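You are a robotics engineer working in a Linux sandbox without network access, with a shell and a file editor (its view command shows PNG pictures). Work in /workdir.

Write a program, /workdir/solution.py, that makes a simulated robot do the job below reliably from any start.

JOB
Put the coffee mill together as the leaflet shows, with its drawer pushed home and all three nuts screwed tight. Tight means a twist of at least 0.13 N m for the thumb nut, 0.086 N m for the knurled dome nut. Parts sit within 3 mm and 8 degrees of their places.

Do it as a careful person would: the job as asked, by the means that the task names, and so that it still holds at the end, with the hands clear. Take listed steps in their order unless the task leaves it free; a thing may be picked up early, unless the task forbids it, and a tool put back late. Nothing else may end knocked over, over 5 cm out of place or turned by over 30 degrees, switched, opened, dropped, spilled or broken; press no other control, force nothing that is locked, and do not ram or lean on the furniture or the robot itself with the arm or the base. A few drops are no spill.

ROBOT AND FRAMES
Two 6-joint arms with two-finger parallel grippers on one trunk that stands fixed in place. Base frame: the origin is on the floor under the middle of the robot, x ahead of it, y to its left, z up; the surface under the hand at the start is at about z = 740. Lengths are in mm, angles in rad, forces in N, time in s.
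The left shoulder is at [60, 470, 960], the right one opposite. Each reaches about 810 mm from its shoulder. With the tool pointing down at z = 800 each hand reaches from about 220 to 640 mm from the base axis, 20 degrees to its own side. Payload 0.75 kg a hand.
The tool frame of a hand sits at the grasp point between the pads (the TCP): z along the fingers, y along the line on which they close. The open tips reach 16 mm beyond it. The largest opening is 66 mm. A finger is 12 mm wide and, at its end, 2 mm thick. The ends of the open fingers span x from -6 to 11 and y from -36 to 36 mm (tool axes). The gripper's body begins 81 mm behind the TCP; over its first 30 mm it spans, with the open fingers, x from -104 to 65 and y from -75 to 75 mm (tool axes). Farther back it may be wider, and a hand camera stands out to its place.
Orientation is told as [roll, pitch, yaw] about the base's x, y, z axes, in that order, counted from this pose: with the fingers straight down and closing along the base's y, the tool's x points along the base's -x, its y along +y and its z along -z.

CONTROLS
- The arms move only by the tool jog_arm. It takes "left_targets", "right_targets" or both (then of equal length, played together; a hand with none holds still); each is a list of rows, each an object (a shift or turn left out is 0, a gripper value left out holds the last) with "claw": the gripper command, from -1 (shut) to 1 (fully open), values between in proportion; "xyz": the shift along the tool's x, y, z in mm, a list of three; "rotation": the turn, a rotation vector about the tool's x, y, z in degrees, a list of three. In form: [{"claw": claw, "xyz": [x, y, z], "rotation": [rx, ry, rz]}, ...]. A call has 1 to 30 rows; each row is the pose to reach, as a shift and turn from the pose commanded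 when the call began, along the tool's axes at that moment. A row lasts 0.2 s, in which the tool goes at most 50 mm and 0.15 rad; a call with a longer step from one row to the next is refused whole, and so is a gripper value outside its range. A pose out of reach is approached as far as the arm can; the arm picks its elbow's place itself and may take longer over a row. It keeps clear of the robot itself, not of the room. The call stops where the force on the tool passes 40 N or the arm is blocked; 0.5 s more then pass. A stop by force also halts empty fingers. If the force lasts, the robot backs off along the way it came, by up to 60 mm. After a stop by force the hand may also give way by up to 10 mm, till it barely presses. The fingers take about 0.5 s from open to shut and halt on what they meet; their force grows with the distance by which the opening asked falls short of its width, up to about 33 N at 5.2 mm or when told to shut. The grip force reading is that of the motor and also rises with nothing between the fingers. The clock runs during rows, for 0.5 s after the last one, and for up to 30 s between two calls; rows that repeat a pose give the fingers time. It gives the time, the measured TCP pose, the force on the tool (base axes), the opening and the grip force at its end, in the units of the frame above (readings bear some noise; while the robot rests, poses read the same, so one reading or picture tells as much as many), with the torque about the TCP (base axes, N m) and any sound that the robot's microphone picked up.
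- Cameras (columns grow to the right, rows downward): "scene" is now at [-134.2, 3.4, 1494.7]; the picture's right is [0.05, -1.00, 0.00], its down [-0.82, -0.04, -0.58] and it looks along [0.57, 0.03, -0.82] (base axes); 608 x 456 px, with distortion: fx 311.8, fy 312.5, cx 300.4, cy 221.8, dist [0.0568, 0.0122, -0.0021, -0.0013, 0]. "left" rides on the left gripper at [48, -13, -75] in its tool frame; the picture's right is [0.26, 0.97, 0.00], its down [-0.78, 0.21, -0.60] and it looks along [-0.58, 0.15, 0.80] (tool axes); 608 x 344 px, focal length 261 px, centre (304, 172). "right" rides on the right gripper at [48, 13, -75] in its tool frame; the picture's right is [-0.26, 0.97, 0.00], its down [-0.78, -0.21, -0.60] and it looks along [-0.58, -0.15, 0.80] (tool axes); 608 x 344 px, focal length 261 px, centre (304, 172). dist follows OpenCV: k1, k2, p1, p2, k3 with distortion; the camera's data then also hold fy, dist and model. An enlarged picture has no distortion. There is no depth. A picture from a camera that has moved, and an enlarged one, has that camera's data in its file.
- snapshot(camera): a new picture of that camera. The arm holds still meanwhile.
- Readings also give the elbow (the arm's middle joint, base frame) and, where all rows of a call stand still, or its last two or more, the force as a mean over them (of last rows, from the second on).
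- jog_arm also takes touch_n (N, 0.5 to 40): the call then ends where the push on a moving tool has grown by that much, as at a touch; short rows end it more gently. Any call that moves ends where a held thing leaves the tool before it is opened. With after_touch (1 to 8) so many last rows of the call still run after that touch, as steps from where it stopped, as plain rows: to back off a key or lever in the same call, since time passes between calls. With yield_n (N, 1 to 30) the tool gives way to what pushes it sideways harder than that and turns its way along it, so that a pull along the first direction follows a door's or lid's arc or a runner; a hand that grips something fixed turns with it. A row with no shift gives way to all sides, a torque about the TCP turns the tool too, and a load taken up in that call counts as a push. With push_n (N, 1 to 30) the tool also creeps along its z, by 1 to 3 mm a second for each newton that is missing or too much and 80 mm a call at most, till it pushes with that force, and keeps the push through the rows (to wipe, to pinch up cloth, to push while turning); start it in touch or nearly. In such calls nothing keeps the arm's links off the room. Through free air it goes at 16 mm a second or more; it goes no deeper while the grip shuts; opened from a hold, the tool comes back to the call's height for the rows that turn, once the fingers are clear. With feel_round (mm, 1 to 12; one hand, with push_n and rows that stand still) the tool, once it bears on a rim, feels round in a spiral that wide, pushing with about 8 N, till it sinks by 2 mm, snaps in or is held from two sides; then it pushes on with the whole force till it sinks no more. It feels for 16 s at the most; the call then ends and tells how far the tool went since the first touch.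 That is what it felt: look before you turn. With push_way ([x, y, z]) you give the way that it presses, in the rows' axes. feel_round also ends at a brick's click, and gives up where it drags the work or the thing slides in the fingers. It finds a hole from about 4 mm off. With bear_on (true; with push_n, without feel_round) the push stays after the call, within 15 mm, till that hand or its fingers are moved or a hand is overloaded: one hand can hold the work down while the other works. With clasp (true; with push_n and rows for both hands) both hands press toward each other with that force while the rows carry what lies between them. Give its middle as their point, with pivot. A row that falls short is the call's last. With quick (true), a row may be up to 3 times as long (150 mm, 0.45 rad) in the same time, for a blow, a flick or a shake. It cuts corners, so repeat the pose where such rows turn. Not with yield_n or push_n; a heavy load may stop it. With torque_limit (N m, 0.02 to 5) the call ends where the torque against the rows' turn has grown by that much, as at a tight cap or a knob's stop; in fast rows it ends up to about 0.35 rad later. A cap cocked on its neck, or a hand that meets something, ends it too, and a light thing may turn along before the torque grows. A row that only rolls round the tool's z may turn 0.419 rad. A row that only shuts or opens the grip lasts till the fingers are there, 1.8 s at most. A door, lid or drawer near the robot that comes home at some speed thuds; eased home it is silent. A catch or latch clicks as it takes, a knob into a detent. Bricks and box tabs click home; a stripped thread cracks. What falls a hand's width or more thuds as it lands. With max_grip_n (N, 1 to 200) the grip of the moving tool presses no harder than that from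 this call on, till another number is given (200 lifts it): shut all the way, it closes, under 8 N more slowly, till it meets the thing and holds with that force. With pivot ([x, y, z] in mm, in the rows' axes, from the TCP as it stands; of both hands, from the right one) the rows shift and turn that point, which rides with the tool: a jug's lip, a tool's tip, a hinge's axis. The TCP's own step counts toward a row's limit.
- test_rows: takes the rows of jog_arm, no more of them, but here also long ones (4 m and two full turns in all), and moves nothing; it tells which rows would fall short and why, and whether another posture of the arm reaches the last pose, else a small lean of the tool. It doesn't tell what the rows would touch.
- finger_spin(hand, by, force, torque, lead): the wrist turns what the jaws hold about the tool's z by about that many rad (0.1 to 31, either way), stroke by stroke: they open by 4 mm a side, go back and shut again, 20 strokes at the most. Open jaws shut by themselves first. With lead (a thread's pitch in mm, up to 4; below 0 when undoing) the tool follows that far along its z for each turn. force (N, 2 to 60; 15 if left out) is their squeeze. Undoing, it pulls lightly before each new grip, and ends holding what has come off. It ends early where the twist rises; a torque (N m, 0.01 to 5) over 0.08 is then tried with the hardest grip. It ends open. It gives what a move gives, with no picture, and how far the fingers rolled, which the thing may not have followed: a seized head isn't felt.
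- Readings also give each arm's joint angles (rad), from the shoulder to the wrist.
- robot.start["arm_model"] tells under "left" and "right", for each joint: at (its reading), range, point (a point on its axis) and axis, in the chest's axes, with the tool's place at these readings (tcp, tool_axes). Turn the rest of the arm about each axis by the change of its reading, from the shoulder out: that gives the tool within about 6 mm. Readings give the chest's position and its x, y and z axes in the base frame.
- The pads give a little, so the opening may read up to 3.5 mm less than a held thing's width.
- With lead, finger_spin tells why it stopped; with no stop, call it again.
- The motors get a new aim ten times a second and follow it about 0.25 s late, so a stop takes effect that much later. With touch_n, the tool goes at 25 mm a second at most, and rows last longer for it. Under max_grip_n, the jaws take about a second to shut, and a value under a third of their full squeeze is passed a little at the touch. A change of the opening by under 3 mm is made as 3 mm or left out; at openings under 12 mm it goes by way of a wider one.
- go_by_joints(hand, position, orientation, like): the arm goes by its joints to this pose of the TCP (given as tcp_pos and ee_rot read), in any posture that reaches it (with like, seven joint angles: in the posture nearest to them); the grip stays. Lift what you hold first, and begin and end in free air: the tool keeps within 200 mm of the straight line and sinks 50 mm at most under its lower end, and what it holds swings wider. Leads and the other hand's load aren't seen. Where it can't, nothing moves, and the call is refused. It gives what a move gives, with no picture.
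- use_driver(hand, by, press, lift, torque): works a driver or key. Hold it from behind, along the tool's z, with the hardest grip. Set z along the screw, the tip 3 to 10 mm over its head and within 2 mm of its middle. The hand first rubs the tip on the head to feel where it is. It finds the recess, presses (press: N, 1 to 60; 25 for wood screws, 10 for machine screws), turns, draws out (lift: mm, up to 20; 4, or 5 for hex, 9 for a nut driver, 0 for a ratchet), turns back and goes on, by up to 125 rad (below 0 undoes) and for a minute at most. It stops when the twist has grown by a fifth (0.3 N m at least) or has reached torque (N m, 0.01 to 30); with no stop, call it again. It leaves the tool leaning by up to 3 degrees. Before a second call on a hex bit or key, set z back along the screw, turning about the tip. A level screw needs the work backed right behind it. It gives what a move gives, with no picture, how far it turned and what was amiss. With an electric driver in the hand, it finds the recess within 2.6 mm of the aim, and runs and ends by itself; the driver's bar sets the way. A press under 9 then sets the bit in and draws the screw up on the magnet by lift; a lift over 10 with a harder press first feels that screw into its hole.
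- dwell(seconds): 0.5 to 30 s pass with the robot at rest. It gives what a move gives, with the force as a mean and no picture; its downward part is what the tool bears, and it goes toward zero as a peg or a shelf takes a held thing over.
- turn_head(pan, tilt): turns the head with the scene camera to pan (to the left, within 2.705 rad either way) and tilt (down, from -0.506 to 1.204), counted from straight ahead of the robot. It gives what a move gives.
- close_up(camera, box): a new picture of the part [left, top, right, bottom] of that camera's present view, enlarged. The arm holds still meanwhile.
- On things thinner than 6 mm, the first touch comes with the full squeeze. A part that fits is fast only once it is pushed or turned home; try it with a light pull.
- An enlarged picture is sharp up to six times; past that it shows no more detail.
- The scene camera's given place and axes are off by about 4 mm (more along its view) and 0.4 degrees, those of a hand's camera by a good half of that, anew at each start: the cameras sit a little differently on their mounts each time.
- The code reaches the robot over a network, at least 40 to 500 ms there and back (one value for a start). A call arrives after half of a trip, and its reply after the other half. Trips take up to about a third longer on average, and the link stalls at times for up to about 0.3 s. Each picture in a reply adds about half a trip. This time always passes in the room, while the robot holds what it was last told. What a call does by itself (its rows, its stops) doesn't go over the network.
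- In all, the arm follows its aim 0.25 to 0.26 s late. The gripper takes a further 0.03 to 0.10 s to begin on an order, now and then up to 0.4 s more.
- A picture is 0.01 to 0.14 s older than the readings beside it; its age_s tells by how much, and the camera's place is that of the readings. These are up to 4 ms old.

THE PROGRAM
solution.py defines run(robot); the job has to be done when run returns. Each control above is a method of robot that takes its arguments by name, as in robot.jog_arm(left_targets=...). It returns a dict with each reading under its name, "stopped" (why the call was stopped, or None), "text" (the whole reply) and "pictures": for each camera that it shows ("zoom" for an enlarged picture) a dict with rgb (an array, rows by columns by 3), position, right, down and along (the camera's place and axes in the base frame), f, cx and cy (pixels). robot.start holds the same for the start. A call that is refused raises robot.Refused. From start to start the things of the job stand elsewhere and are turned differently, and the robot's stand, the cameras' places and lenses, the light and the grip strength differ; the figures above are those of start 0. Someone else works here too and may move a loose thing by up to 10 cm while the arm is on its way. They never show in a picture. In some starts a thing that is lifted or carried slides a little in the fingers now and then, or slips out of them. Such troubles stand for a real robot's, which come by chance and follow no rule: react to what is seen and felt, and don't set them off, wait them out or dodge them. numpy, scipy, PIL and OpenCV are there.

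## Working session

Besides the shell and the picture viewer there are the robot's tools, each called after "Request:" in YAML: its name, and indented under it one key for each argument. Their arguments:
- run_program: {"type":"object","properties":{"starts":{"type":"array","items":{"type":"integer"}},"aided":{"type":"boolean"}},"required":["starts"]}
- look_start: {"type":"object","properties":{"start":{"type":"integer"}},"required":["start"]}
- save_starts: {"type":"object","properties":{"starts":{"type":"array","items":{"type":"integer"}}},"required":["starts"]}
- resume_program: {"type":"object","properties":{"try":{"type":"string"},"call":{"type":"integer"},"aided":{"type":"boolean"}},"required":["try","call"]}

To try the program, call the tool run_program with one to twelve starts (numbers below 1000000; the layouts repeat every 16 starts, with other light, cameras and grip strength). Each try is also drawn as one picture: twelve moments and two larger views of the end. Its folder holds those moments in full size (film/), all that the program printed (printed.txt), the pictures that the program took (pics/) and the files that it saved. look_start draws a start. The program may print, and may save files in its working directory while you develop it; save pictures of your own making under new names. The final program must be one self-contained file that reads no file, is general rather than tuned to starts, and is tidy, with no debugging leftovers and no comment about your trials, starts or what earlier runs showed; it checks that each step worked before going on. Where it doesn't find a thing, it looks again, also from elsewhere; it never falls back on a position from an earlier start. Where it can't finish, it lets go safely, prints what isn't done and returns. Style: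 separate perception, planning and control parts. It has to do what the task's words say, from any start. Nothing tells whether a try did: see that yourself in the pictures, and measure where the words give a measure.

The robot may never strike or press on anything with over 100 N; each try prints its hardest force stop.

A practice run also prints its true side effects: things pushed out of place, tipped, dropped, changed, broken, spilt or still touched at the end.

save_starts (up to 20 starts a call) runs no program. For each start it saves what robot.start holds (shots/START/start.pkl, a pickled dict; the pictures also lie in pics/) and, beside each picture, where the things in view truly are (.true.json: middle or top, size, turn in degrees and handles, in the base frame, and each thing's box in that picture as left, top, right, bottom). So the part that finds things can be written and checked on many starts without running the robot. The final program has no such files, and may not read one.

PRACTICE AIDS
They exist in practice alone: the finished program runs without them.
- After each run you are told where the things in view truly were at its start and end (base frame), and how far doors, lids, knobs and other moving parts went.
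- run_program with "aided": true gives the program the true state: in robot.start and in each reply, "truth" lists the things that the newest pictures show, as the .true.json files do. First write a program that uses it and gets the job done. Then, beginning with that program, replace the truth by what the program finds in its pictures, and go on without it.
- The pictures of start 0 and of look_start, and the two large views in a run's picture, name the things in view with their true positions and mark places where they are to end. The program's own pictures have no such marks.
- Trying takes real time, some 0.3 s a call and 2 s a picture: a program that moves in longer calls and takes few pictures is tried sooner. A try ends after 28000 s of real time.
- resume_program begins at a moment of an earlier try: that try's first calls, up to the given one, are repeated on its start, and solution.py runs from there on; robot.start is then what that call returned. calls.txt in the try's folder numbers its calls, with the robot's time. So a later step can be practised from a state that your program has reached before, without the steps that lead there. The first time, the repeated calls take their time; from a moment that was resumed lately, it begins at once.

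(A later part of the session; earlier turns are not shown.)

```bash
cd /workdir && cat src/f_plan.py
```

```text
# =============================================================================
# Planning: room for the hand, grips and ways.
# =============================================================================


class Solid:
    """Convex pieces that move together, to measure their distance from other things."""

    def __init__(self, *pieces):
        self.pieces = [np.reshape(piece, (-1, 3)) for piece in pieces]
        self.corners = np.concatenate(self.pieces)
        self.planes = [np.unique(ConvexHull(piece).equations.round(3), axis=0).astype(np.float32) for piece in self.pieces]

    def distance(self, points, limit):
        """The distance to the nearest of the points, negative inside, and limit at the most."""
        for piece, planes in zip(self.pieces, self.planes):
            near = points[np.all((points > piece.min(0) - limit) & (points < piece.max(0) + limit), axis=1)]
            if len(near):
                limit = min(limit, float((near @ planes[:, :3].T + planes[:, 3]).max(1).min()))
        return limit


FULL_OPENING = 66.0


def hand_solid(opening, *loads):
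    """The gripper in the tool frame, with the boxes round what it carries: pairs of a mesh and its pose."""
    finger = finger_lofts(opening, -72.0)[0]
    carried = [apply(pose, block(*zip(mesh.corners.min(0), mesh.corners.max(0)))) for mesh, pose in loads]
    return Solid(finger, finger * [1, -1, 1], block((-104, 65), (-75, 75), (-200, -81)),
                 block((-30, 65), (-45, 45), (-81, -68)), *carried)


@lru_cache(maxsize=16)
def bare_hand(opening):
    return hand_solid(opening)


ROBOT_PLATE = Mesh(block((150, 182), (-320, 320), (800, 835)))


class Room:
    """Bodies on the table that a hand has to keep clear of."""

    def __init__(self, bodies, boards=()):
        self.boards = boards
        self.points = np.concatenate([ROBOT_PLATE.skin, *(apply(pose, mesh.skin) for mesh, pose in bodies)])

    def floor(self, points, border=0.0):
        """The height of the table or board under each point."""
        heights = np.full(len(points), TABLE_Z)
        for mesh, pose in self.boards:
            over = np.all(np.abs(apply(inverse(pose), points)[:, :2]) < mesh.corners.max(0)[:2] + border, axis=1)
            heights[over] = BOARD_Z
        return heights

    def headroom(self, solid, pose, border=3.0):
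        corners = apply(pose, solid.corners)
        return float((corners[:, 2] - self.floor(corners, border)).min())

    def depth_of(self, body):
        """How far a body lies below the top of what stands within its outline."""
        corners = apply(body[1], body[0].corners)
        walls = ConvexHull(corners[:, :2]).equations
        within = (self.points[:, :2] @ walls[:, :2].T + walls[:, 2]).max(1) < 0.0
        return max(0.0, self.points[within, 2].max(initial=0.0) - corners[:, 2].min())

    def clearance(self, solid, pose, limit=20.0):
        corners = apply(pose, solid.corners)
        near = np.all((self.points > corners.min(0) - limit) & (self.points < corners.max(0) + limit), axis=1)
        return solid.distance(apply(inverse(pose), self.points[near]).astype(np.float32), limit)


def strain(arm, pose):
    """How awkward a pose, or each of many, is for an arm: 0 for an easy one, infinite where it is out of reach."""
    stretch = np.linalg.norm(arm.reach(pose), axis=-1)
    _, _, _, roll, bend, twist = np.moveaxis(np.abs(arm.solve(pose)), -1, 0)
    excess = np.array([(stretch - 500) / 60, (stretch - 560) / 20, (0.7 - bend) / 0.25, (twist - 2.5) / 0.4])
    beyond = (stretch > 597) | (bend < 0.3) | (bend > 2.1) | (roll > 1.7) | (twist > 2.9)
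    return np.where(beyond, np.inf, (np.maximum(excess, 0.0) ** 2).sum(0))


class Grip:
    """The tool's pose in a part's frame, the width that it holds and the opening to come with."""

    def __init__(self, point, tips, azimuth, lean, width, opening, cost=0.0, middle=2.5, rest=HERE):
        """With the part resting so, the pads meet it at point and reach down to the height tips. A lean lowers the camera's side."""
        angle, spot = np.radians(lean), apply(rest, point)
        beyond = (spot[2] - tips - 5 * abs(np.sin(angle))) / np.cos(angle)
        self.pose = inverse(rest) @ shift(spot) @ turn(Z, azimuth) @ turn(Y, -lean) @ TOOL_DOWN @ shift(-middle, 0.0, beyond - 16.0)
        self.point, self.width, self.opening, self.up = point, width, opening, rest[2, :3]
        self.cost = cost + (lean / 25) ** 2

    def holds(self, opening):
        """Whether the part is between fingers that have shut to this opening."""
        return max(self.width - 4.0, self.width / 2) < opening < self.width + 2.0


LEANS = range(-30, 51, 5)
GRIPS = {
    "box": [Grip(apply(turn(Z, side), (0, 46.5, 82.5)), 76.5, side + flip, lean, 47, 63, side % 180 == 0)
            for side in range(0, 360, 90) for flip in (0, 180) for lean in LEANS],
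    "drawer": [Grip((0, -17, 22), 12, 90, lean, 56, 66) for lean in LEANS],
    "ring": [Grip((0, 0, 19.5), 13.5, azimuth, lean, 44, 62) for azimuth in range(30, 360, 60) for lean in LEANS],
    "spindle": [Grip((0, 0, 49), 49 - 7 * np.cos(np.radians(lean)) - 5 * np.sin(np.radians(lean)), azimuth, lean, 10, 40)
                for azimuth in range(0, 360, 15) for lean in range(0, 36, 5)],
    "hopper": [Grip((0, 0, 46.5), 37, side + off, lean, 22, 42, (off / 15) ** 2)
               for side in (90, 270) for off in (-30, -15, 0, 15, 30) for lean in LEANS if abs(off) + lean <= 60],
    "crank": [Grip((0, 0, 7), 2, side + off, lean, 20, 44, (off / 15) ** 2 + side / 90)
              for side in (0, 180) for off in (-30, -15, 0, 15, 30) for lean in LEANS if side == 0 or lean <= 35],
    "thumb nut": [Grip((0, 0, 10), 4, azimuth, lean, 19.5, 42) for azimuth in range(0, 360, 15) for lean in LEANS],
    "dome nut": [Grip((0, 0, 8), 2.5, azimuth, lean, 21.5, 44) for azimuth in range(0, 360, 15) for lean in LEANS]}
SPARE_GRIPS = {
    "drawer": [Grip((0, y, 22), 12, azimuth, lean, 56, 66) for y in (-17, 9, 35) for azimuth in (90, 270) for lean in LEANS]
    + [Grip((*point, 25), 18, azimuth + flip, lean, 3.8, 24, 1.5) for point, azimuth in (((0, 55), 0), ((26, 12), 90), ((-26, 12), 90))
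       for flip in (0, 180) for lean in range(-30, 36, 5)],
    "crank": [Grip((80, 0, 25), 16, azimuth, lean, 23.5, 44, 1.0) for azimuth in range(0, 360, 30) for lean in LEANS]
    + [Grip((x, 0, width / 2), 4, azimuth, lean, width, width + 20, 1.0, rest=stance.pose) for x, width in ((0, 12), (40, 4.5))
       for stance in KINDS["crank"].stances[1:] for azimuth in (0, 180) for lean in range(-30, 31, 5)]}


def add_lying_grips(name, point, width):
    """A part that has fallen over is taken by a round place, from its top end at a slant, so that the hand can stand it up.
    Where that cannot be done, it is first moved by any grip, also with the hand canted to one side."""
    kind, spares = KINDS[name], SPARE_GRIPS.setdefault(name, [])
    for rest in (stance.pose for stance in kind.stances[1:]):
        top = heading(rest[:3, 2])
        GRIPS[name] += [Grip(point, 2.5, top + 180, lean, width, width + 22, rest=rest) for lean in (45, 50) if kind.rolls]
        spares += [Grip(point, 2.5, top + side, lean, width, width + 22, rest=rest) for side in (0, 180) for lean in LEANS]
        for side, lean, cant in product((0, 180), (-25, 0, 20, 35), (-42, -30, -15, 0, 15, 30, 42)):
            grip = Grip(point, apply(rest, point)[2] - 4.0, top + side, lean, width, width + 12, 2.0 + (cant / 20) ** 2, rest=rest)
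            grip.pose = turn(Z, cant, point) @ grip.pose
            spares.append(grip)


add_lying_grips("spindle", (0, 0, 49), 10)
add_lying_grips("crank", (80, 0, 23), 23.5)
add_lying_grips("thumb nut", (0, 0, 8), 19.5)
add_lying_grips("dome nut", (0, 0, 7.5), 21.5)
STAND_OFF = 65.0
DRAWER_PUSH = Grip((0, -38, 19), 16.5, 90, 30, 30, 30, middle=-1.33)


def backed(pose, distance):
    return pose @ shift(0.0, 0.0, -distance)


def raised(pose, height):
    return shift(0.0, 0.0, height) @ pose


def crowding(room, grip, tool):
    """How narrow it is for the open hand on its way to a grip: 0 in the open, infinite where it would hit."""
    solid = bare_hand(grip.opening)
    gap_left = min(room.clearance(solid, backed(tool, distance), 15.0) for distance in (0.0, 20.0, STAND_OFF))
    if gap_left < 2.5 or room.headroom(solid, tool) < -4.0:
        return np.inf
    return ((15.0 - gap_left) / 6) ** 2 + sum(2.0 for border in (7.0, 12.0) if room.headroom(solid, tool, border) < -4.0)


def arc(first, last, lift):
    """Joint angles from 0 to 1 along a way that the shoulder raises by lift rad in between."""
    def course(share):
        rise = lift * min(1.0, share / 0.2, (1 - share) / 0.2)
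        ahead = np.clip((share - 0.15) / 0.7, 0.0, 1.0) if lift else share
        return first + (last - first) * ahead + rise * np.array([0.0, -1.0, 0.0, 0.0, 0.6, 0.0])

    return course


def plan_way(arm, room, solid, first, last):
    """The lowest arc between two postures that is nowhere nearer to things than at its ends, or than 25 mm."""
    def gaps(course):
        poses = [arm.forward(course(share)) for share in np.linspace(0.0, 1.0, 25)]
        return np.array([min(room.clearance(solid, pose, 25.0), room.headroom(solid, pose)) for pose in poses])

    best = None
    for lift in (0.0, 0.06, 0.12, 0.2, 0.3, 0.4):
        course = arc(first, last, lift)
        along = gaps(course)
        wanted = np.minimum(np.minimum(along[0] + np.arange(25) * 3.0, along[-1] + np.arange(25)[::-1] * 3.0), 25.0)
        short = (wanted - along).max()
        if best is None or short < best[0]:
            best = short, course
        if short < 2.0:
            break
    return best[1]


BOX_SOLID = Solid(block((-70, 70), (-70, 70), (0, LID_Z)))
WORK_X, WORK_Y, WORK_YAW = 303.0, -80.0, 180.0


def level(pose):
    """A pose of the box as it stands on the table."""
    middle = apply(pose, Z * LID_Z)
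    return upright(middle[0], middle[1], TABLE_Z, yaw_of(pose))


def plan_box_way(box, room):
    """The poses that draw the box out from between the boards and turn it to where both hands reach it."""
    start, yaw, best = box[:2, 3], yaw_of(box), (np.inf, None)
    angle = wrap(WORK_YAW - yaw)
    for aside in (0.0, 15.0, -15.0, 35.0, -35.0, 55.0):
        goal = np.array([WORK_X, WORK_Y + aside])
        narrow = (45.0 - room.clearance(BOX_SOLID, upright(*goal, TABLE_Z, WORK_YAW), 45.0)) / 6
        for slant in (0.0, 0.1, -0.1, 0.25, -0.25):
            out = np.array([WORK_X, start[1] + slant * (start[0] - WORK_X)]) if start[0] > WORK_X + 25 else start
            draw = np.linspace(0, 1, 1 + int(length(out - start) / 15), endpoint=False)
            swivel = np.linspace(0, 1, 2 + int(max(length(goal - out) / 15, abs(angle) / 8)))
            way = ([upright(*(start + (out - start) * s), TABLE_Z, yaw) for s in draw]
                   + [upright(*(out + (goal - out) * s), TABLE_Z, yaw + angle * s) for s in swivel])
            cost = narrow + abs(aside) / 10 + abs(slant) * 4 + max(20.0 - room.clearance(BOX_SOLID, pose) for pose in way[2:] or way)
            best = min(best, (cost, way), key=lambda choice: choice[0])
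    return best[1]


def plan_box_stroke(arms, way, room):
    """The arm and grip that take the box farthest along a way, and the poses up to there."""
    best = (np.inf, None, None, None)
    for name, arm in arms.items():
        for grip in GRIPS["box"]:
            tools = np.array(way) @ grip.pose
            worst = strain(arm, tools[0]) + 0.3 * strain(arm, backed(tools[0], STAND_OFF))
            jumps = np.abs(np.diff(arm.solve(tools)[:, 5])) > 1.0
            count = np.argmax(np.r_[False, jumps | (strain(arm, tools[1:]) > max(worst, 6.0)), True])
            cost = grip.cost + worst + 0.5 * (len(way) - count) + 3.0 * (count < len(way))
            if count > 1 and cost < best[0]:
                cost += crowding(room, grip, way[0] @ grip.pose)
                best = min(best, (cost, name, grip, way[:count]), key=lambda choice: choice[0])
    return best[1:]


EYE = np.array([48.0, 0.0, -75.0])


def plan_viewpoint(arms, spot, distance, room, screens=()):
    """The arm and pose from which a hand's camera sees, between the open fingers, round a spot that screens may hide."""
    def cost(choice):
        name, aside, lean = choice
        pose = pose_for(*choice)
        if strain(arms[name], pose) > 50 or room.clearance(bare_hand(FULL_OPENING), pose, 30.0) < 30.0:
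            return np.inf
        hidden = np.zeros(len(around), bool)
        for mesh, place in screens:
            hidden |= mesh.hides(apply(inverse(place) @ pose, EYE), apply(inverse(place), around))
        return strain(arms[name], pose) + abs(lean) / 20 + abs(aside) / 60 + 20.0 * hidden.mean()

    def pose_for(name, aside, lean):
        facing = turn(Z, heading(spot - arms[name].shoulder) + aside)
        return shift(spot) @ facing @ turn(Y, -lean) @ TOOL_DOWN @ shift(distance * 0.5, 0, -distance)

    around = spot + np.concatenate([circle(10.0, 0.0, 4), circle(25.0, 0.0, 8), circle(50.0, 0.0, 12)])
    best = min(product(arms, range(-120, 121, 30), range(-20, 50, 10)), key=cost)
    return best[0], pose_for(*best)


def plan_search(bench, guess):
    """The spots round which a part is looked for: where the head has seen it, behind the mill, on its lid, and all over the table."""
    middle, height = bench.box.middle, (TABLE_Z + BOARD_Z) / 2
    behind = middle + unit((middle - bench.head[:3, 3]) * [1, 1, 0]) * 110.0
    spots = [*([guess.middle] if guess else []), behind, *product((540.0, 320.0), (-290.0, 0.0, 290.0))]
    return [*(np.r_[spot[:2], height] for spot in spots), np.r_[middle[:2], TABLE_Z + LID_Z]]


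def seats(place, step):
    """A part's place in the box's frame, in each of the turns that will do."""
    return [place @ turn(Z, angle) for angle in np.arange(0.0, 360.0, step)]


class Thread:
    """How a nut is screwed down: to what height, with what twist, by which hands, and how their fingers stand over its seat."""

    def __init__(self, seat, least, wanted, hands, tips, headings):
        self.seat, self.least, self.wanted = seat, least, wanted
        self.hands, self.tips, self.headings = hands, tips, headings


class Step:
    """A part with its places and the way that it goes in. At each gate, so many mm short of its place, it enters something."""

    def __init__(self, name, places, way, above, gates, point=ORIGIN, thread=None):
        self.name, self.places, self.way = name, places, np.array(way, float)
        self.above, self.gates, self.point, self.thread = above, gates, np.array(point, float), thread

    def miss(self, place, pose):
        """How far a part is beside its way to a place, and how far short of that place."""
        miss = apply(pose, self.point) - apply(place, self.point)
        return length(miss - self.way * (miss @ self.way)), float(-miss @ self.way)

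    def short_of(self, place, distance):
        return shift(-self.way * distance) @ place

    def hitches(self, place):
        """Poses in which the part may be found instead: on its way in, turned beside its seat, or down its thread."""
        distances = range(0, 88, 4) if self.name == "drawer" else (-3.0, -6.0) if self.thread else (0.0, *self.gates)
        turns = range(-30, 31, 10) if self.name in ("ring", "hopper") else (0,)
        return [self.short_of(place, distance) @ turn(Z, angle) for distance in distances for angle in turns]


CRANK_Z = 146.0
CRANK_DROOP = turn(Y, 8.0, (6.0, 0.0, 0.0))
STUD_THREAD = Thread(90.7, 0.13, 0.21, ("left", "right"), 7.5, (45, 225))
SPINDLE_THREAD = Thread(CRANK_Z + 13, 0.086, 0.18, ("right",), 4.0, range(0, 360, 15))
STEPS = [Step("drawer", [shift(0, -29.0, 9.5)], Y, 111.4, [88.0], (0, 57, 0)),
         Step("ring", seats(shift(0, 0, POCKET_Z), 60), -Z, 32.0, [11.3]),
         Step("spindle", seats(shift(0, 0, 60.7), 15), -Z, 54.0, [24.0, 14.0]),
         Step("hopper", seats(upright(0, 0, LID_Z + 1, 45), 180), -Z, 98.0, [40.5, 15.7], (0, 0, 30)),
         Step("thumb nut", seats(shift(STUD_XY, STUD_XY, 96.9), 15), -Z, 24.0, [5.8], thread=STUD_THREAD),
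         Step("thumb nut", seats(shift(-STUD_XY, -STUD_XY, 96.9), 15), -Z, 24.0, [5.8], thread=STUD_THREAD),
         Step("crank", seats(shift(0, 0, CRANK_Z), 60), -Z, 38.0, [22.2, 11.4]),
         Step("dome nut", seats(shift(0, 0, CRANK_Z + 16.8), 15), -Z, 22.0, [5.4], thread=SPINDLE_THREAD)]
BLOCK_HEADING = 70.0
SPINDLE_PLAY = 0.8


def plan_places(step, bench):
    """A step's places, as what is already fitted has left them."""
    if step.name == "crank":
        places = [turn(Z, yaw_of(bench.part("spindle").pose)) @ place for place in step.places]
        return [place for place in places if 30 <= (yaw_of(bench.box.pose @ place) - BLOCK_HEADING) % 360 < 150]
    if step.name == "dome nut":
        return [shift(bench.part("crank").pose[:3, 0] * [1, 1, 0] * SPINDLE_PLAY) @ place for place in step.places]
    return step.places


def plan_block(box):
    """The pose in which a level hand's shut fingers stand in the way of the crank's knob."""
    return shift(box[:3, 3]) @ turn(Z, BLOCK_HEADING) @ shift(71.0, 0.0, CRANK_Z + 12) @ turn(Y, 88) @ TOOL_DOWN


STROKE = 45.0
PIVOT = np.array([2.5, 0.0, 10.0])


def plan_strokes(arms, box, seat, thread):
    """The arm that turns a nut, and its tool's pose in the box's frame halfway through a stroke."""
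    def cost(choice):
        arm, ends = arms[choice[0]], np.array([box @ choice[1] @ turn(Z, angle, PIVOT) for angle in (-STROKE, 0.0, STROKE)])
        return (strain(arm, ends) + (arm.solve(ends)[:, 5] / 2) ** 2).sum() + 2.0 * (choice[0] == "left")

    stances = [upright(*seat + Z * thread.tips, angle) @ TOOL_DOWN @ shift(-PIVOT[0], 0.0, -16.0) for angle in thread.headings]
    return min(product(arms, stances), key=cost)


def plan_place(arm, held, goals, room, opening, onward=0.0):
    """The cost and the number of the goal at which a part that is held so is best put down."""
    solid, best, tools = bare_hand(opening), (np.inf, 0), np.array(goals) @ inverse(held)
    costs = onward + strain(arm, tools) + 0.5 * strain(arm, raised(tools, 40.0)) + (arm.solve(tools)[:, 5] / 2) ** 2
    for number in np.argsort(costs):
        if costs[number] >= best[0]:
            break
        gap_left = room.clearance(solid, tools[number], 10.0) if room.headroom(solid, tools[number]) > -4.0 else -np.inf
        if gap_left > -2.5:
            best = min(best, (costs[number] + ((10.0 - gap_left) / 4) ** 2, number))
    return best


def grip_costs(arm, poses, grips):
    """How awkward it is for an arm to take a part at each of some poses by each of some grips, and to put it down there."""
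    tools = np.array(poses)[:, None] @ np.array([grip.pose for grip in grips])
    costs = np.array([strain(arm, row) + 0.3 * strain(arm, backed(row, STAND_OFF)) for row in tools]) + [grip.cost for grip in grips]
    suited = np.array(poses)[:, 2, :3] @ np.array([grip.up for grip in grips]).T > 0.64
    return np.where(suited, costs, np.inf), np.where(tools[..., 2, 2] < -0.6, costs, np.inf)


def plan_pick(arms, thing, grips, goals, room, onward=0.0):
    """The cost, arm and grip with which a part is best taken to one of some goals."""
    choices = [(cost, name, grip) for name, arm in arms.items()
               for cost, grip in zip(grip_costs(arm, [thing.pose], grips)[0][0], grips)]
    best = (np.inf, None, None)
    for cost, name, grip in sorted(choices, key=lambda choice: choice[0]):
        if cost + np.min(onward) >= best[0]:
            break
        cost += crowding(room, grip, thing.pose @ grip.pose)
        if cost < best[0]:
            cost += plan_place(arms[name], inverse(grip.pose), goals, room, grip.width, onward)[0]
            best = min(best, (cost, name, grip), key=lambda choice: choice[0])
    return best


REGRIP = 10.0
REST_SPOTS = ((330.0, 240.0), (290.0, 90.0), (320.0, -270.0))


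def list_rests(kind, room):
    """Poses in which a part can be put down on the free table."""
    taken = cKDTree(np.concatenate([room.points, *(apply(pose, mesh.skin) for mesh, pose in room.boards)])[:, :2])
    grid = np.array(list(product(np.arange(280.0, 381.0, 10.0), np.arange(-380.0, 381.0, 10.0))))
    lack = np.maximum(kind.mesh.radius + 25.0 - taken.query(grid)[0], 0.0)
    spots = [grid[np.argmin(np.linalg.norm(grid - spot, axis=1) + 20.0 * lack)] for spot in REST_SPOTS]
    return [upright(*spot, TABLE_Z, yaw) @ stance.centred(kind.mesh) for spot in spots for stance in kind.stances for yaw in range(0, 360, 15)]


def plan_rests(arms, kind, goals, room):
    """Where a part can be put down to be taken anew, and the cost from each such pose on to one of some goals."""
    rests = list_rests(kind, room)
    grips = GRIPS[kind.name] + SPARE_GRIPS.get(kind.name, [])
    takes, puts = np.stack([grip_costs(arm, rests, grips) for arm in arms.values()], 1)
    onward = np.array([[plan_place(arm, inverse(grip.pose), goals, room, grip.width)[0] if grip in GRIPS[kind.name] else np.inf
                        for grip in grips] for arm in arms.values()])
    for _ in range(2):
        totals = (takes + onward[:, None]).min(0)
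        costs = REGRIP + totals.min(1) + [crowding(room, grips[k], rest @ grips[k].pose) for rest, k in zip(rests, totals.argmin(1))]
        onward = np.minimum(onward, (puts + costs[:, None]).min(1))
    return rests, costs
```

```bash
cd /workdir && cat src/g_hand.py src/j_run.py
```

```text
# =============================================================================
# Control: the hands.
# =============================================================================


class Trouble(Exception):
    """A step did not go as it should."""


class Link:
    """The robot's calls, with the newest readings kept."""

    def __init__(self, robot):
        self.robot, self.readings = robot, robot.start

    def call(self, name, **arguments):
        try:
            reply = getattr(self.robot, name)(**arguments)
        except self.robot.Refused as refusal:
            raise Trouble(f"{name} was refused: {refusal}") from refusal
        if "left_tcp_pos" in reply:
            self.readings = reply
        return reply


SAG = np.array([0.0, -17.0, -9.0, 0.0, 1.0, 0.0]) / 1000
BIG = np.array([True, True, True, False, False, False])
MOST_SLACK = np.array([20.0, 60.0, 40.0, 6.0, 6.0, 6.0]) / 1000
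OFFSET_SPREAD = np.array([25.0, 20.0, 25.0, 60.0, 50.0, 50.0]) / 1000
OFFSET_DRIFT = np.array([2.0, 2.5, 3.0, 6.0, 6.0, 6.0]) / 1000
ROW_TURN = 0.12


def claw_for(opening):
    return float(np.clip(2 * opening / FULL_OPENING - 1, -1.0, 1.0))


class Hand:
    """One arm with its gripper and camera. Its poses are true ones, as far as they are known."""

    def __init__(self, link, name):
        self.link, self.name = link, name
        start = link.robot.start
        self.arm = Kinematics(start["arm_model"][name], np.array(start["chest position"]))
        self.camera = Camera(link, name, start["pictures"][name])
        self.mount = inverse(self.read) @ View(start["pictures"][name]).pose
        self.slack, self.offsets, self.travel = np.zeros(6), np.zeros(6), 0.0
        self.load, self.hold = None, None
        at_tool = self.arm.jacobian(self.joints)[:3] / 6.0
        self.doubt = np.linalg.inv(np.diag(OFFSET_SPREAD ** -2) + at_tool.T @ at_tool)

    def reading(self, key):
        return np.array(self.link.readings[f"{self.name}_{key}"])

    @property
    def read(self):
        """The tool's pose as the motors tell it."""
        return pose_of(Rotation.from_euler("xyz", self.reading("ee_rot")).as_matrix(), self.reading("tcp_pos")) @ TOOL_DOWN

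    @property
    def pose(self):
        return self.arm.forward(self.joints + self.offsets)

    @property
    def joints(self):
        return self.arm.solve(self.read)

    @property
    def opening(self):
        return float(self.reading("gripper_width"))

    @property
    def twist(self):
        """The torque against a roll about the tool's z, with the wrist's friction in it."""
        return float(-self.reading("ft_torque") @ self.pose[:3, 2])

    def joints_for(self, pose):
        return self.arm.solve(pose) - self.offsets

    def friction(self, joints):
        """How far the command has to lead each of the three big joints before it moves."""
        reach = length((self.arm.frames(joints)[1] - self.arm.shoulder)[:2])
        return np.array([3.5, np.clip(0.06 * reach - 16.0, 8.0, 18.0), 5.5, 0.0, 0.0, 0.0]) / 1000

    def play(self, path, opening=None, rows_each=1, lead=None, **options):
        """Goes through joint angles, a row each. The big joints get a lead; the wrist's misses count half, as they scatter."""
        start = before = self.joints
        origin = inverse(self.arm.forward(start + SAG + self.slack))
        slack, poses = self.slack * BIG if lead is None else lead, [HERE]
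        for joints in path:
            way = np.clip((joints - before) / 0.002, -1.0, 1.0)
            slack = slack + way * np.maximum(self.friction(joints) - np.sign(way) * slack, 0.0)
            last, pose, before = poses[-1], origin @ self.arm.forward(joints + SAG + slack), joints
            step = gap(last, pose)
            count = max(rows_each, 1 + int(max(length(step[:3]) / 48.0, length(step[3:]) / (0.4 if options.get("quick") else 0.145))))
            poses += [between(last, pose, (k + 1) / count) for k in range(count)]
        claw = {} if opening is None else {"claw": claw_for(opening)}
        rows = [{"xyz": pose[:3, 3].tolist(), "rotation": np.degrees(rotvec_of(pose)).tolist(), **claw} for pose in poses[1:31]]
        reply = self.link.call("jog_arm", **{f"{self.name}_targets": rows}, **options)
        slid = np.clip(np.abs(self.joints - start) / 0.08, 0.0, 1.0)
        slack = slack + (before - self.joints) * np.where(BIG, 1.0 - slid, 0.5)
        self.slack = np.zeros(6) if reply["stopped"] else np.clip(slack, -MOST_SLACK, MOST_SLACK)
        self.travel += 0.05 + length((self.joints - start)[:5]) + 0.1 * abs((self.joints - start)[5])
        if self.load and self.opening < max(self.hold.width - 6.0, self.hold.width / 3):
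            name, self.load = self.load.kind.name, None
            raise Trouble(f"the {name} has slipped out of the fingers")
        return reply

    def follow(self, course, step, **options):
        """Goes along joint angles that are given as a function from 0 to 1, at step mm a row."""
        shares = np.linspace(0.0, 1.0, 21)
        poses = [self.arm.forward(course(share)) for share in shares]
        steps = np.array([gap(a, b) for a, b in zip(poses, poses[1:])])
        rates = np.maximum(np.linalg.norm(steps[:, :3], axis=1) / step, np.linalg.norm(steps[:, 3:], axis=1) / ROW_TURN)
        marks = np.r_[0.0, np.cumsum(rates + 1e-6)]
        count = int(np.ceil(marks[-1]))
        path = [course(share) for share in np.interp(np.arange(1, count + 1) / count * marks[-1], marks, shares)]
        for part in np.array_split(path, 1 + count // 27):
            reply = self.play(part, **options)
            if reply["stopped"]:
                break
        return reply

    def line(self, goal, step=15.0, **options):
        """Goes to a pose in a straight line."""
        start = self.pose
        return self.follow(lambda share: self.joints_for(between(start, goal, share)), step, **options)

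    def travel_to(self, goal, room, opening=None):
        """Goes to a pose over whatever is in the way."""
        solid = hand_solid(max(self.opening, opening or 0.0), *([self.load.body] if self.load else []))
        course = plan_way(self.arm, room, solid, self.joints + self.offsets, self.arm.solve(goal))
        return self.follow(lambda share: course(share) - self.offsets, 25.0 if self.load else 35.0, opening=opening)

    @property
    def carried(self):
        """The pose of what the hand holds."""
        return self.pose @ self.load.pose

    def tool_for(self, pose):
        """The tool's pose that brings what it holds to a pose."""
        return pose @ inverse(self.load.pose)

    def miss(self, goal, point):
        return gap(self.pose @ shift(point), goal @ shift(point))

    def nudge(self, goal, point=ORIGIN, way=Z, **options):
        """One small move of a point that rides with the tool. It is most exact across a way, and spares the big joints."""
        joints = self.joints
        weights = np.eye(6) / 0.009
        weights[:3, :3] = np.eye(3) / 0.5 - np.outer(way, way) * (1 / 0.5 - 1 / 1.0)
        effect = self.arm.jacobian(joints + self.offsets)
        effect[:3] -= cross_matrix(goal[:3, :3] @ point) @ effect[3:]
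        effect, miss, choices = weights @ effect, weights @ self.miss(goal, point), []
        for free in product((False, True), repeat=3):
            used, step = np.r_[free, True, True, True], np.zeros(6)
            step[used] = np.linalg.lstsq(effect[:, used], miss, rcond=None)[0]
            turned_round = (step * self.slack < 0) * np.minimum(np.abs(self.slack) / 0.01, 1.0) * BIG
            choices.append((length(effect @ step - miss) ** 2 + 0.2 * sum(free) + 1.5 * turned_round.sum(), step))
        return self.play([joints + min(choices, key=lambda choice: choice[0])[1]], rows_each=3, **options)

    def settle(self, goal, within=1.0, point=ORIGIN, way=Z, tries=5):
        """Brings a point that rides with the tool to its place, and the tool nearly to its axes."""
        for _ in range(tries):
            miss = self.miss(goal, point)
            along = miss[:3] @ way
            if max(length(miss[:3] - way * along), abs(along) * 0.6, length(miss[3:]) * 70.0) < within:
                break
            self.nudge(goal, point, way)

    def roll(self, goal, point, **options):
        """Turns the upright tool to a goal's heading with the wrist alone, and keeps a point of it over the goal's.
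        The big joints creep meanwhile, so they are given a slight lead towards the goal."""
        first, last = self.joints + self.offsets, self.arm.solve(goal)
        lead = np.clip(2.0 * (last - first), -0.6 * self.friction(first), 0.6 * self.friction(first))
        joints, path = first.copy(), []
        for share in np.linspace(0.0, 1.0, 2 + int(abs(last[5] - first[5]) / (0.38 if options.get("quick") else 0.13)))[1:]:
            joints[5] = first[5] + (last[5] - first[5]) * share
            for _ in range(2):
                here, effect = self.arm.forward(joints), self.arm.jacobian(joints)[:, 3:5]
                effect = effect[:3] - cross_matrix(here[:3, :3] @ point) @ effect[3:]
                joints[3:5] += np.linalg.solve(effect[:2], (apply(goal, point) - apply(here, point))[:2])
            path.append(joints - self.offsets)
        return self.play(path, lead=lead, **options)

    def grip(self, opening, **options):
        """Opens or shuts the fingers to so many mm, and tells the opening that they come to."""
        self.link.call("jog_arm", **{f"{self.name}_targets": [{"claw": claw_for(opening)}]}, **options)
        return self.opening

    def release(self, opening):
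        """Opens the fingers to so many mm, draws them back, and opens them fully."""
        self.load = None
        self.grip(opening)
        self.line(backed(self.pose, 55.0))
        self.grip(FULL_OPENING)

    def look(self, points=None, margin=0.0):
        view = self.camera.close_up(self.pose @ self.mount, points, margin)
        view.screens = [(finger_screen(self.opening), self.pose)]
        return view

    def locate(self, view, shape, expected, own_doubt, reach, screens=(), least=0.35):
        """Fits a resting thing in a view of this hand, and learns from it how far the joints' readings are off."""
        self.doubt = self.doubt + np.diag(OFFSET_DRIFT ** 2) * min(self.travel, 1.0)
        self.travel, before = 0.0, self.pose
        effect = -self.arm.jacobian(self.joints + self.offsets)
        effect[:3] -= cross_matrix(expected[:3, 3] - before[:3, 3]) @ effect[3:]
        spread = effect @ self.doubt @ effect.T + own_doubt
        roll = np.degrees(np.sqrt(np.trace(spread[3:, 3:]) / 3))
        rolls = np.arange(-2, 3) * 3.0 if roll > 2 else (-2.0, 0.0, 2.0) if roll > 0.8 else (0.0,)
        fit = fit_near([view], shape, expected, spread, reach, screens, rolls, (0.95, 1.0, 1.05) if reach > 12 else (1.0,))
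        if fit.score >= least:
            gain = self.doubt @ effect.T @ np.linalg.inv(spread)
            self.offsets = self.offsets + gain @ gap(expected, fit.pose)
            self.doubt = self.doubt - gain @ (spread - fit.covariance) @ gain.T
            change = self.pose @ inverse(before)
            fit.pose, view.pose = change @ fit.pose, change @ view.pose
            view.screens = [(mesh, change @ pose) for mesh, pose in view.screens]
        return fit

    def locate_load(self, view, screens=()):
        """Fits what the hand holds in a view of its own. It may have slid down or swung round between the pads."""
        tool, load = self.pose, self.load
        play = doubt([1.5, 0.3, 1.5], [0.6, 3.0, 0.6], -load.pose[:3, 3])
        play[3:, 3:] += np.outer(load.pose[:3, 2], load.pose[:3, 2]) * np.radians(load.kind.twist) ** 2
        axes = np.kron(np.eye(2), tool[:3, :3])
        play = axes @ play @ axes.T
        fit = fit_near([view], load.kind.shape, self.carried, play, 4.0, screens, (0.0,))
        down = unit(-tool[2, :3] * [1, 0, 1])
        guesses = [tool @ shift(down * drop) @ turn(Y, swing, PIVOT) @ load.pose
                   for drop in np.arange(0.0, load.kind.slide + 1, 4.0) for swing in range(-18, 19, 6) if drop or swing]
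        slid = fit_best(view, load.kind.shape, guesses, play, 2.5, screens, max(20, fit.count // 2))
        if slid.score > fit.score + 0.06 and slid.count > fit.count / 2:
            print("  SLID", g6(self.carried, slid.pose), fit.score, slid.score)  #dev
            fit = slid
        if fit.score >= load.kind.least:
            load.pose = inverse(tool) @ fit.pose
        return fit

    def find_mount(self):
        """Finds from the open fingers how the camera sits on the hand."""
        fingers = finger_lines(self.opening)
        view = self.camera.close_up(self.mount, [[4, -33, 16], [4, 33, 16], [0, -36, -14], [0, 36, -14]], 8.0)
        fit = fit_near([view], [(fingers, HERE)], HERE, doubt(3.0, 0.2, view.eye), 13.0, (), (0.0,), np.arange(0.85, 1.16, 0.03))
        if fit.score < 0.55:
            raise Trouble(f"the {self.name} camera does not show the fingers clearly")
        self.mount = inverse(fit.pose) @ self.mount

# =============================================================================
# The job.
# =============================================================================

TRIES = 5
TASKS = [("find the parts", get_bearings, None), ("bring the box within reach", move_box, None),
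         ("put in the drawer", fit_drawer, STEPS[0]), ("push the drawer home", push_drawer, STEPS[0]),
         ("put in the ring burr", fit_part, STEPS[1]), ("put in the spindle", fit_part, STEPS[2]),
         ("put on the hopper", fit_part, STEPS[3]),
         ("put on the first thumb nut", fit_part, STEPS[4]), ("tighten the first thumb nut", screw_thumb_nut, STEPS[4]),
         ("put on the second thumb nut", fit_part, STEPS[5]), ("tighten the second thumb nut", screw_thumb_nut, STEPS[5]),
         ("put on the crank", fit_part, STEPS[6]),
         ("put on the dome nut", fit_part, STEPS[7]), ("tighten the dome nut", screw_dome_nut, STEPS[7]),
         ("turn the crank as the leaflet shows", point_crank, STEPS[7]),
         ("see that the drawer is still home", push_drawer, STEPS[0])]


def attempt(job, name, action, step):
    """Does a task. After trouble it looks at the whole bench again and starts the task anew."""
    for failures in range(TRIES):
        job.failures = failures
        try:
            if failures:
                job.look_round()
            action(job, *([step] if step else []))
            return True
        except Trouble as trouble:
            print(f"Could not {name}: {trouble}.")
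            on_trouble(job)  #dev
    return False


def work(job, tasks):
    for number, task in enumerate(tasks):
        if not attempt(job, *task):
            return [name for name, _, _ in tasks[number:]]
        on_done(job, task[0])  #dev
    return []


def run(robot):
    job = Job(robot)
    undone = work(job, TASKS)
    for action in (empty_hands, Job.park_both):
        try:
            action(job)
        except Trouble as trouble:
            print(f"Could not clear the hands: {trouble}.")
    print("Not done: " + ", ".join(undone) + "." if undone else "The coffee mill is put together.")
```

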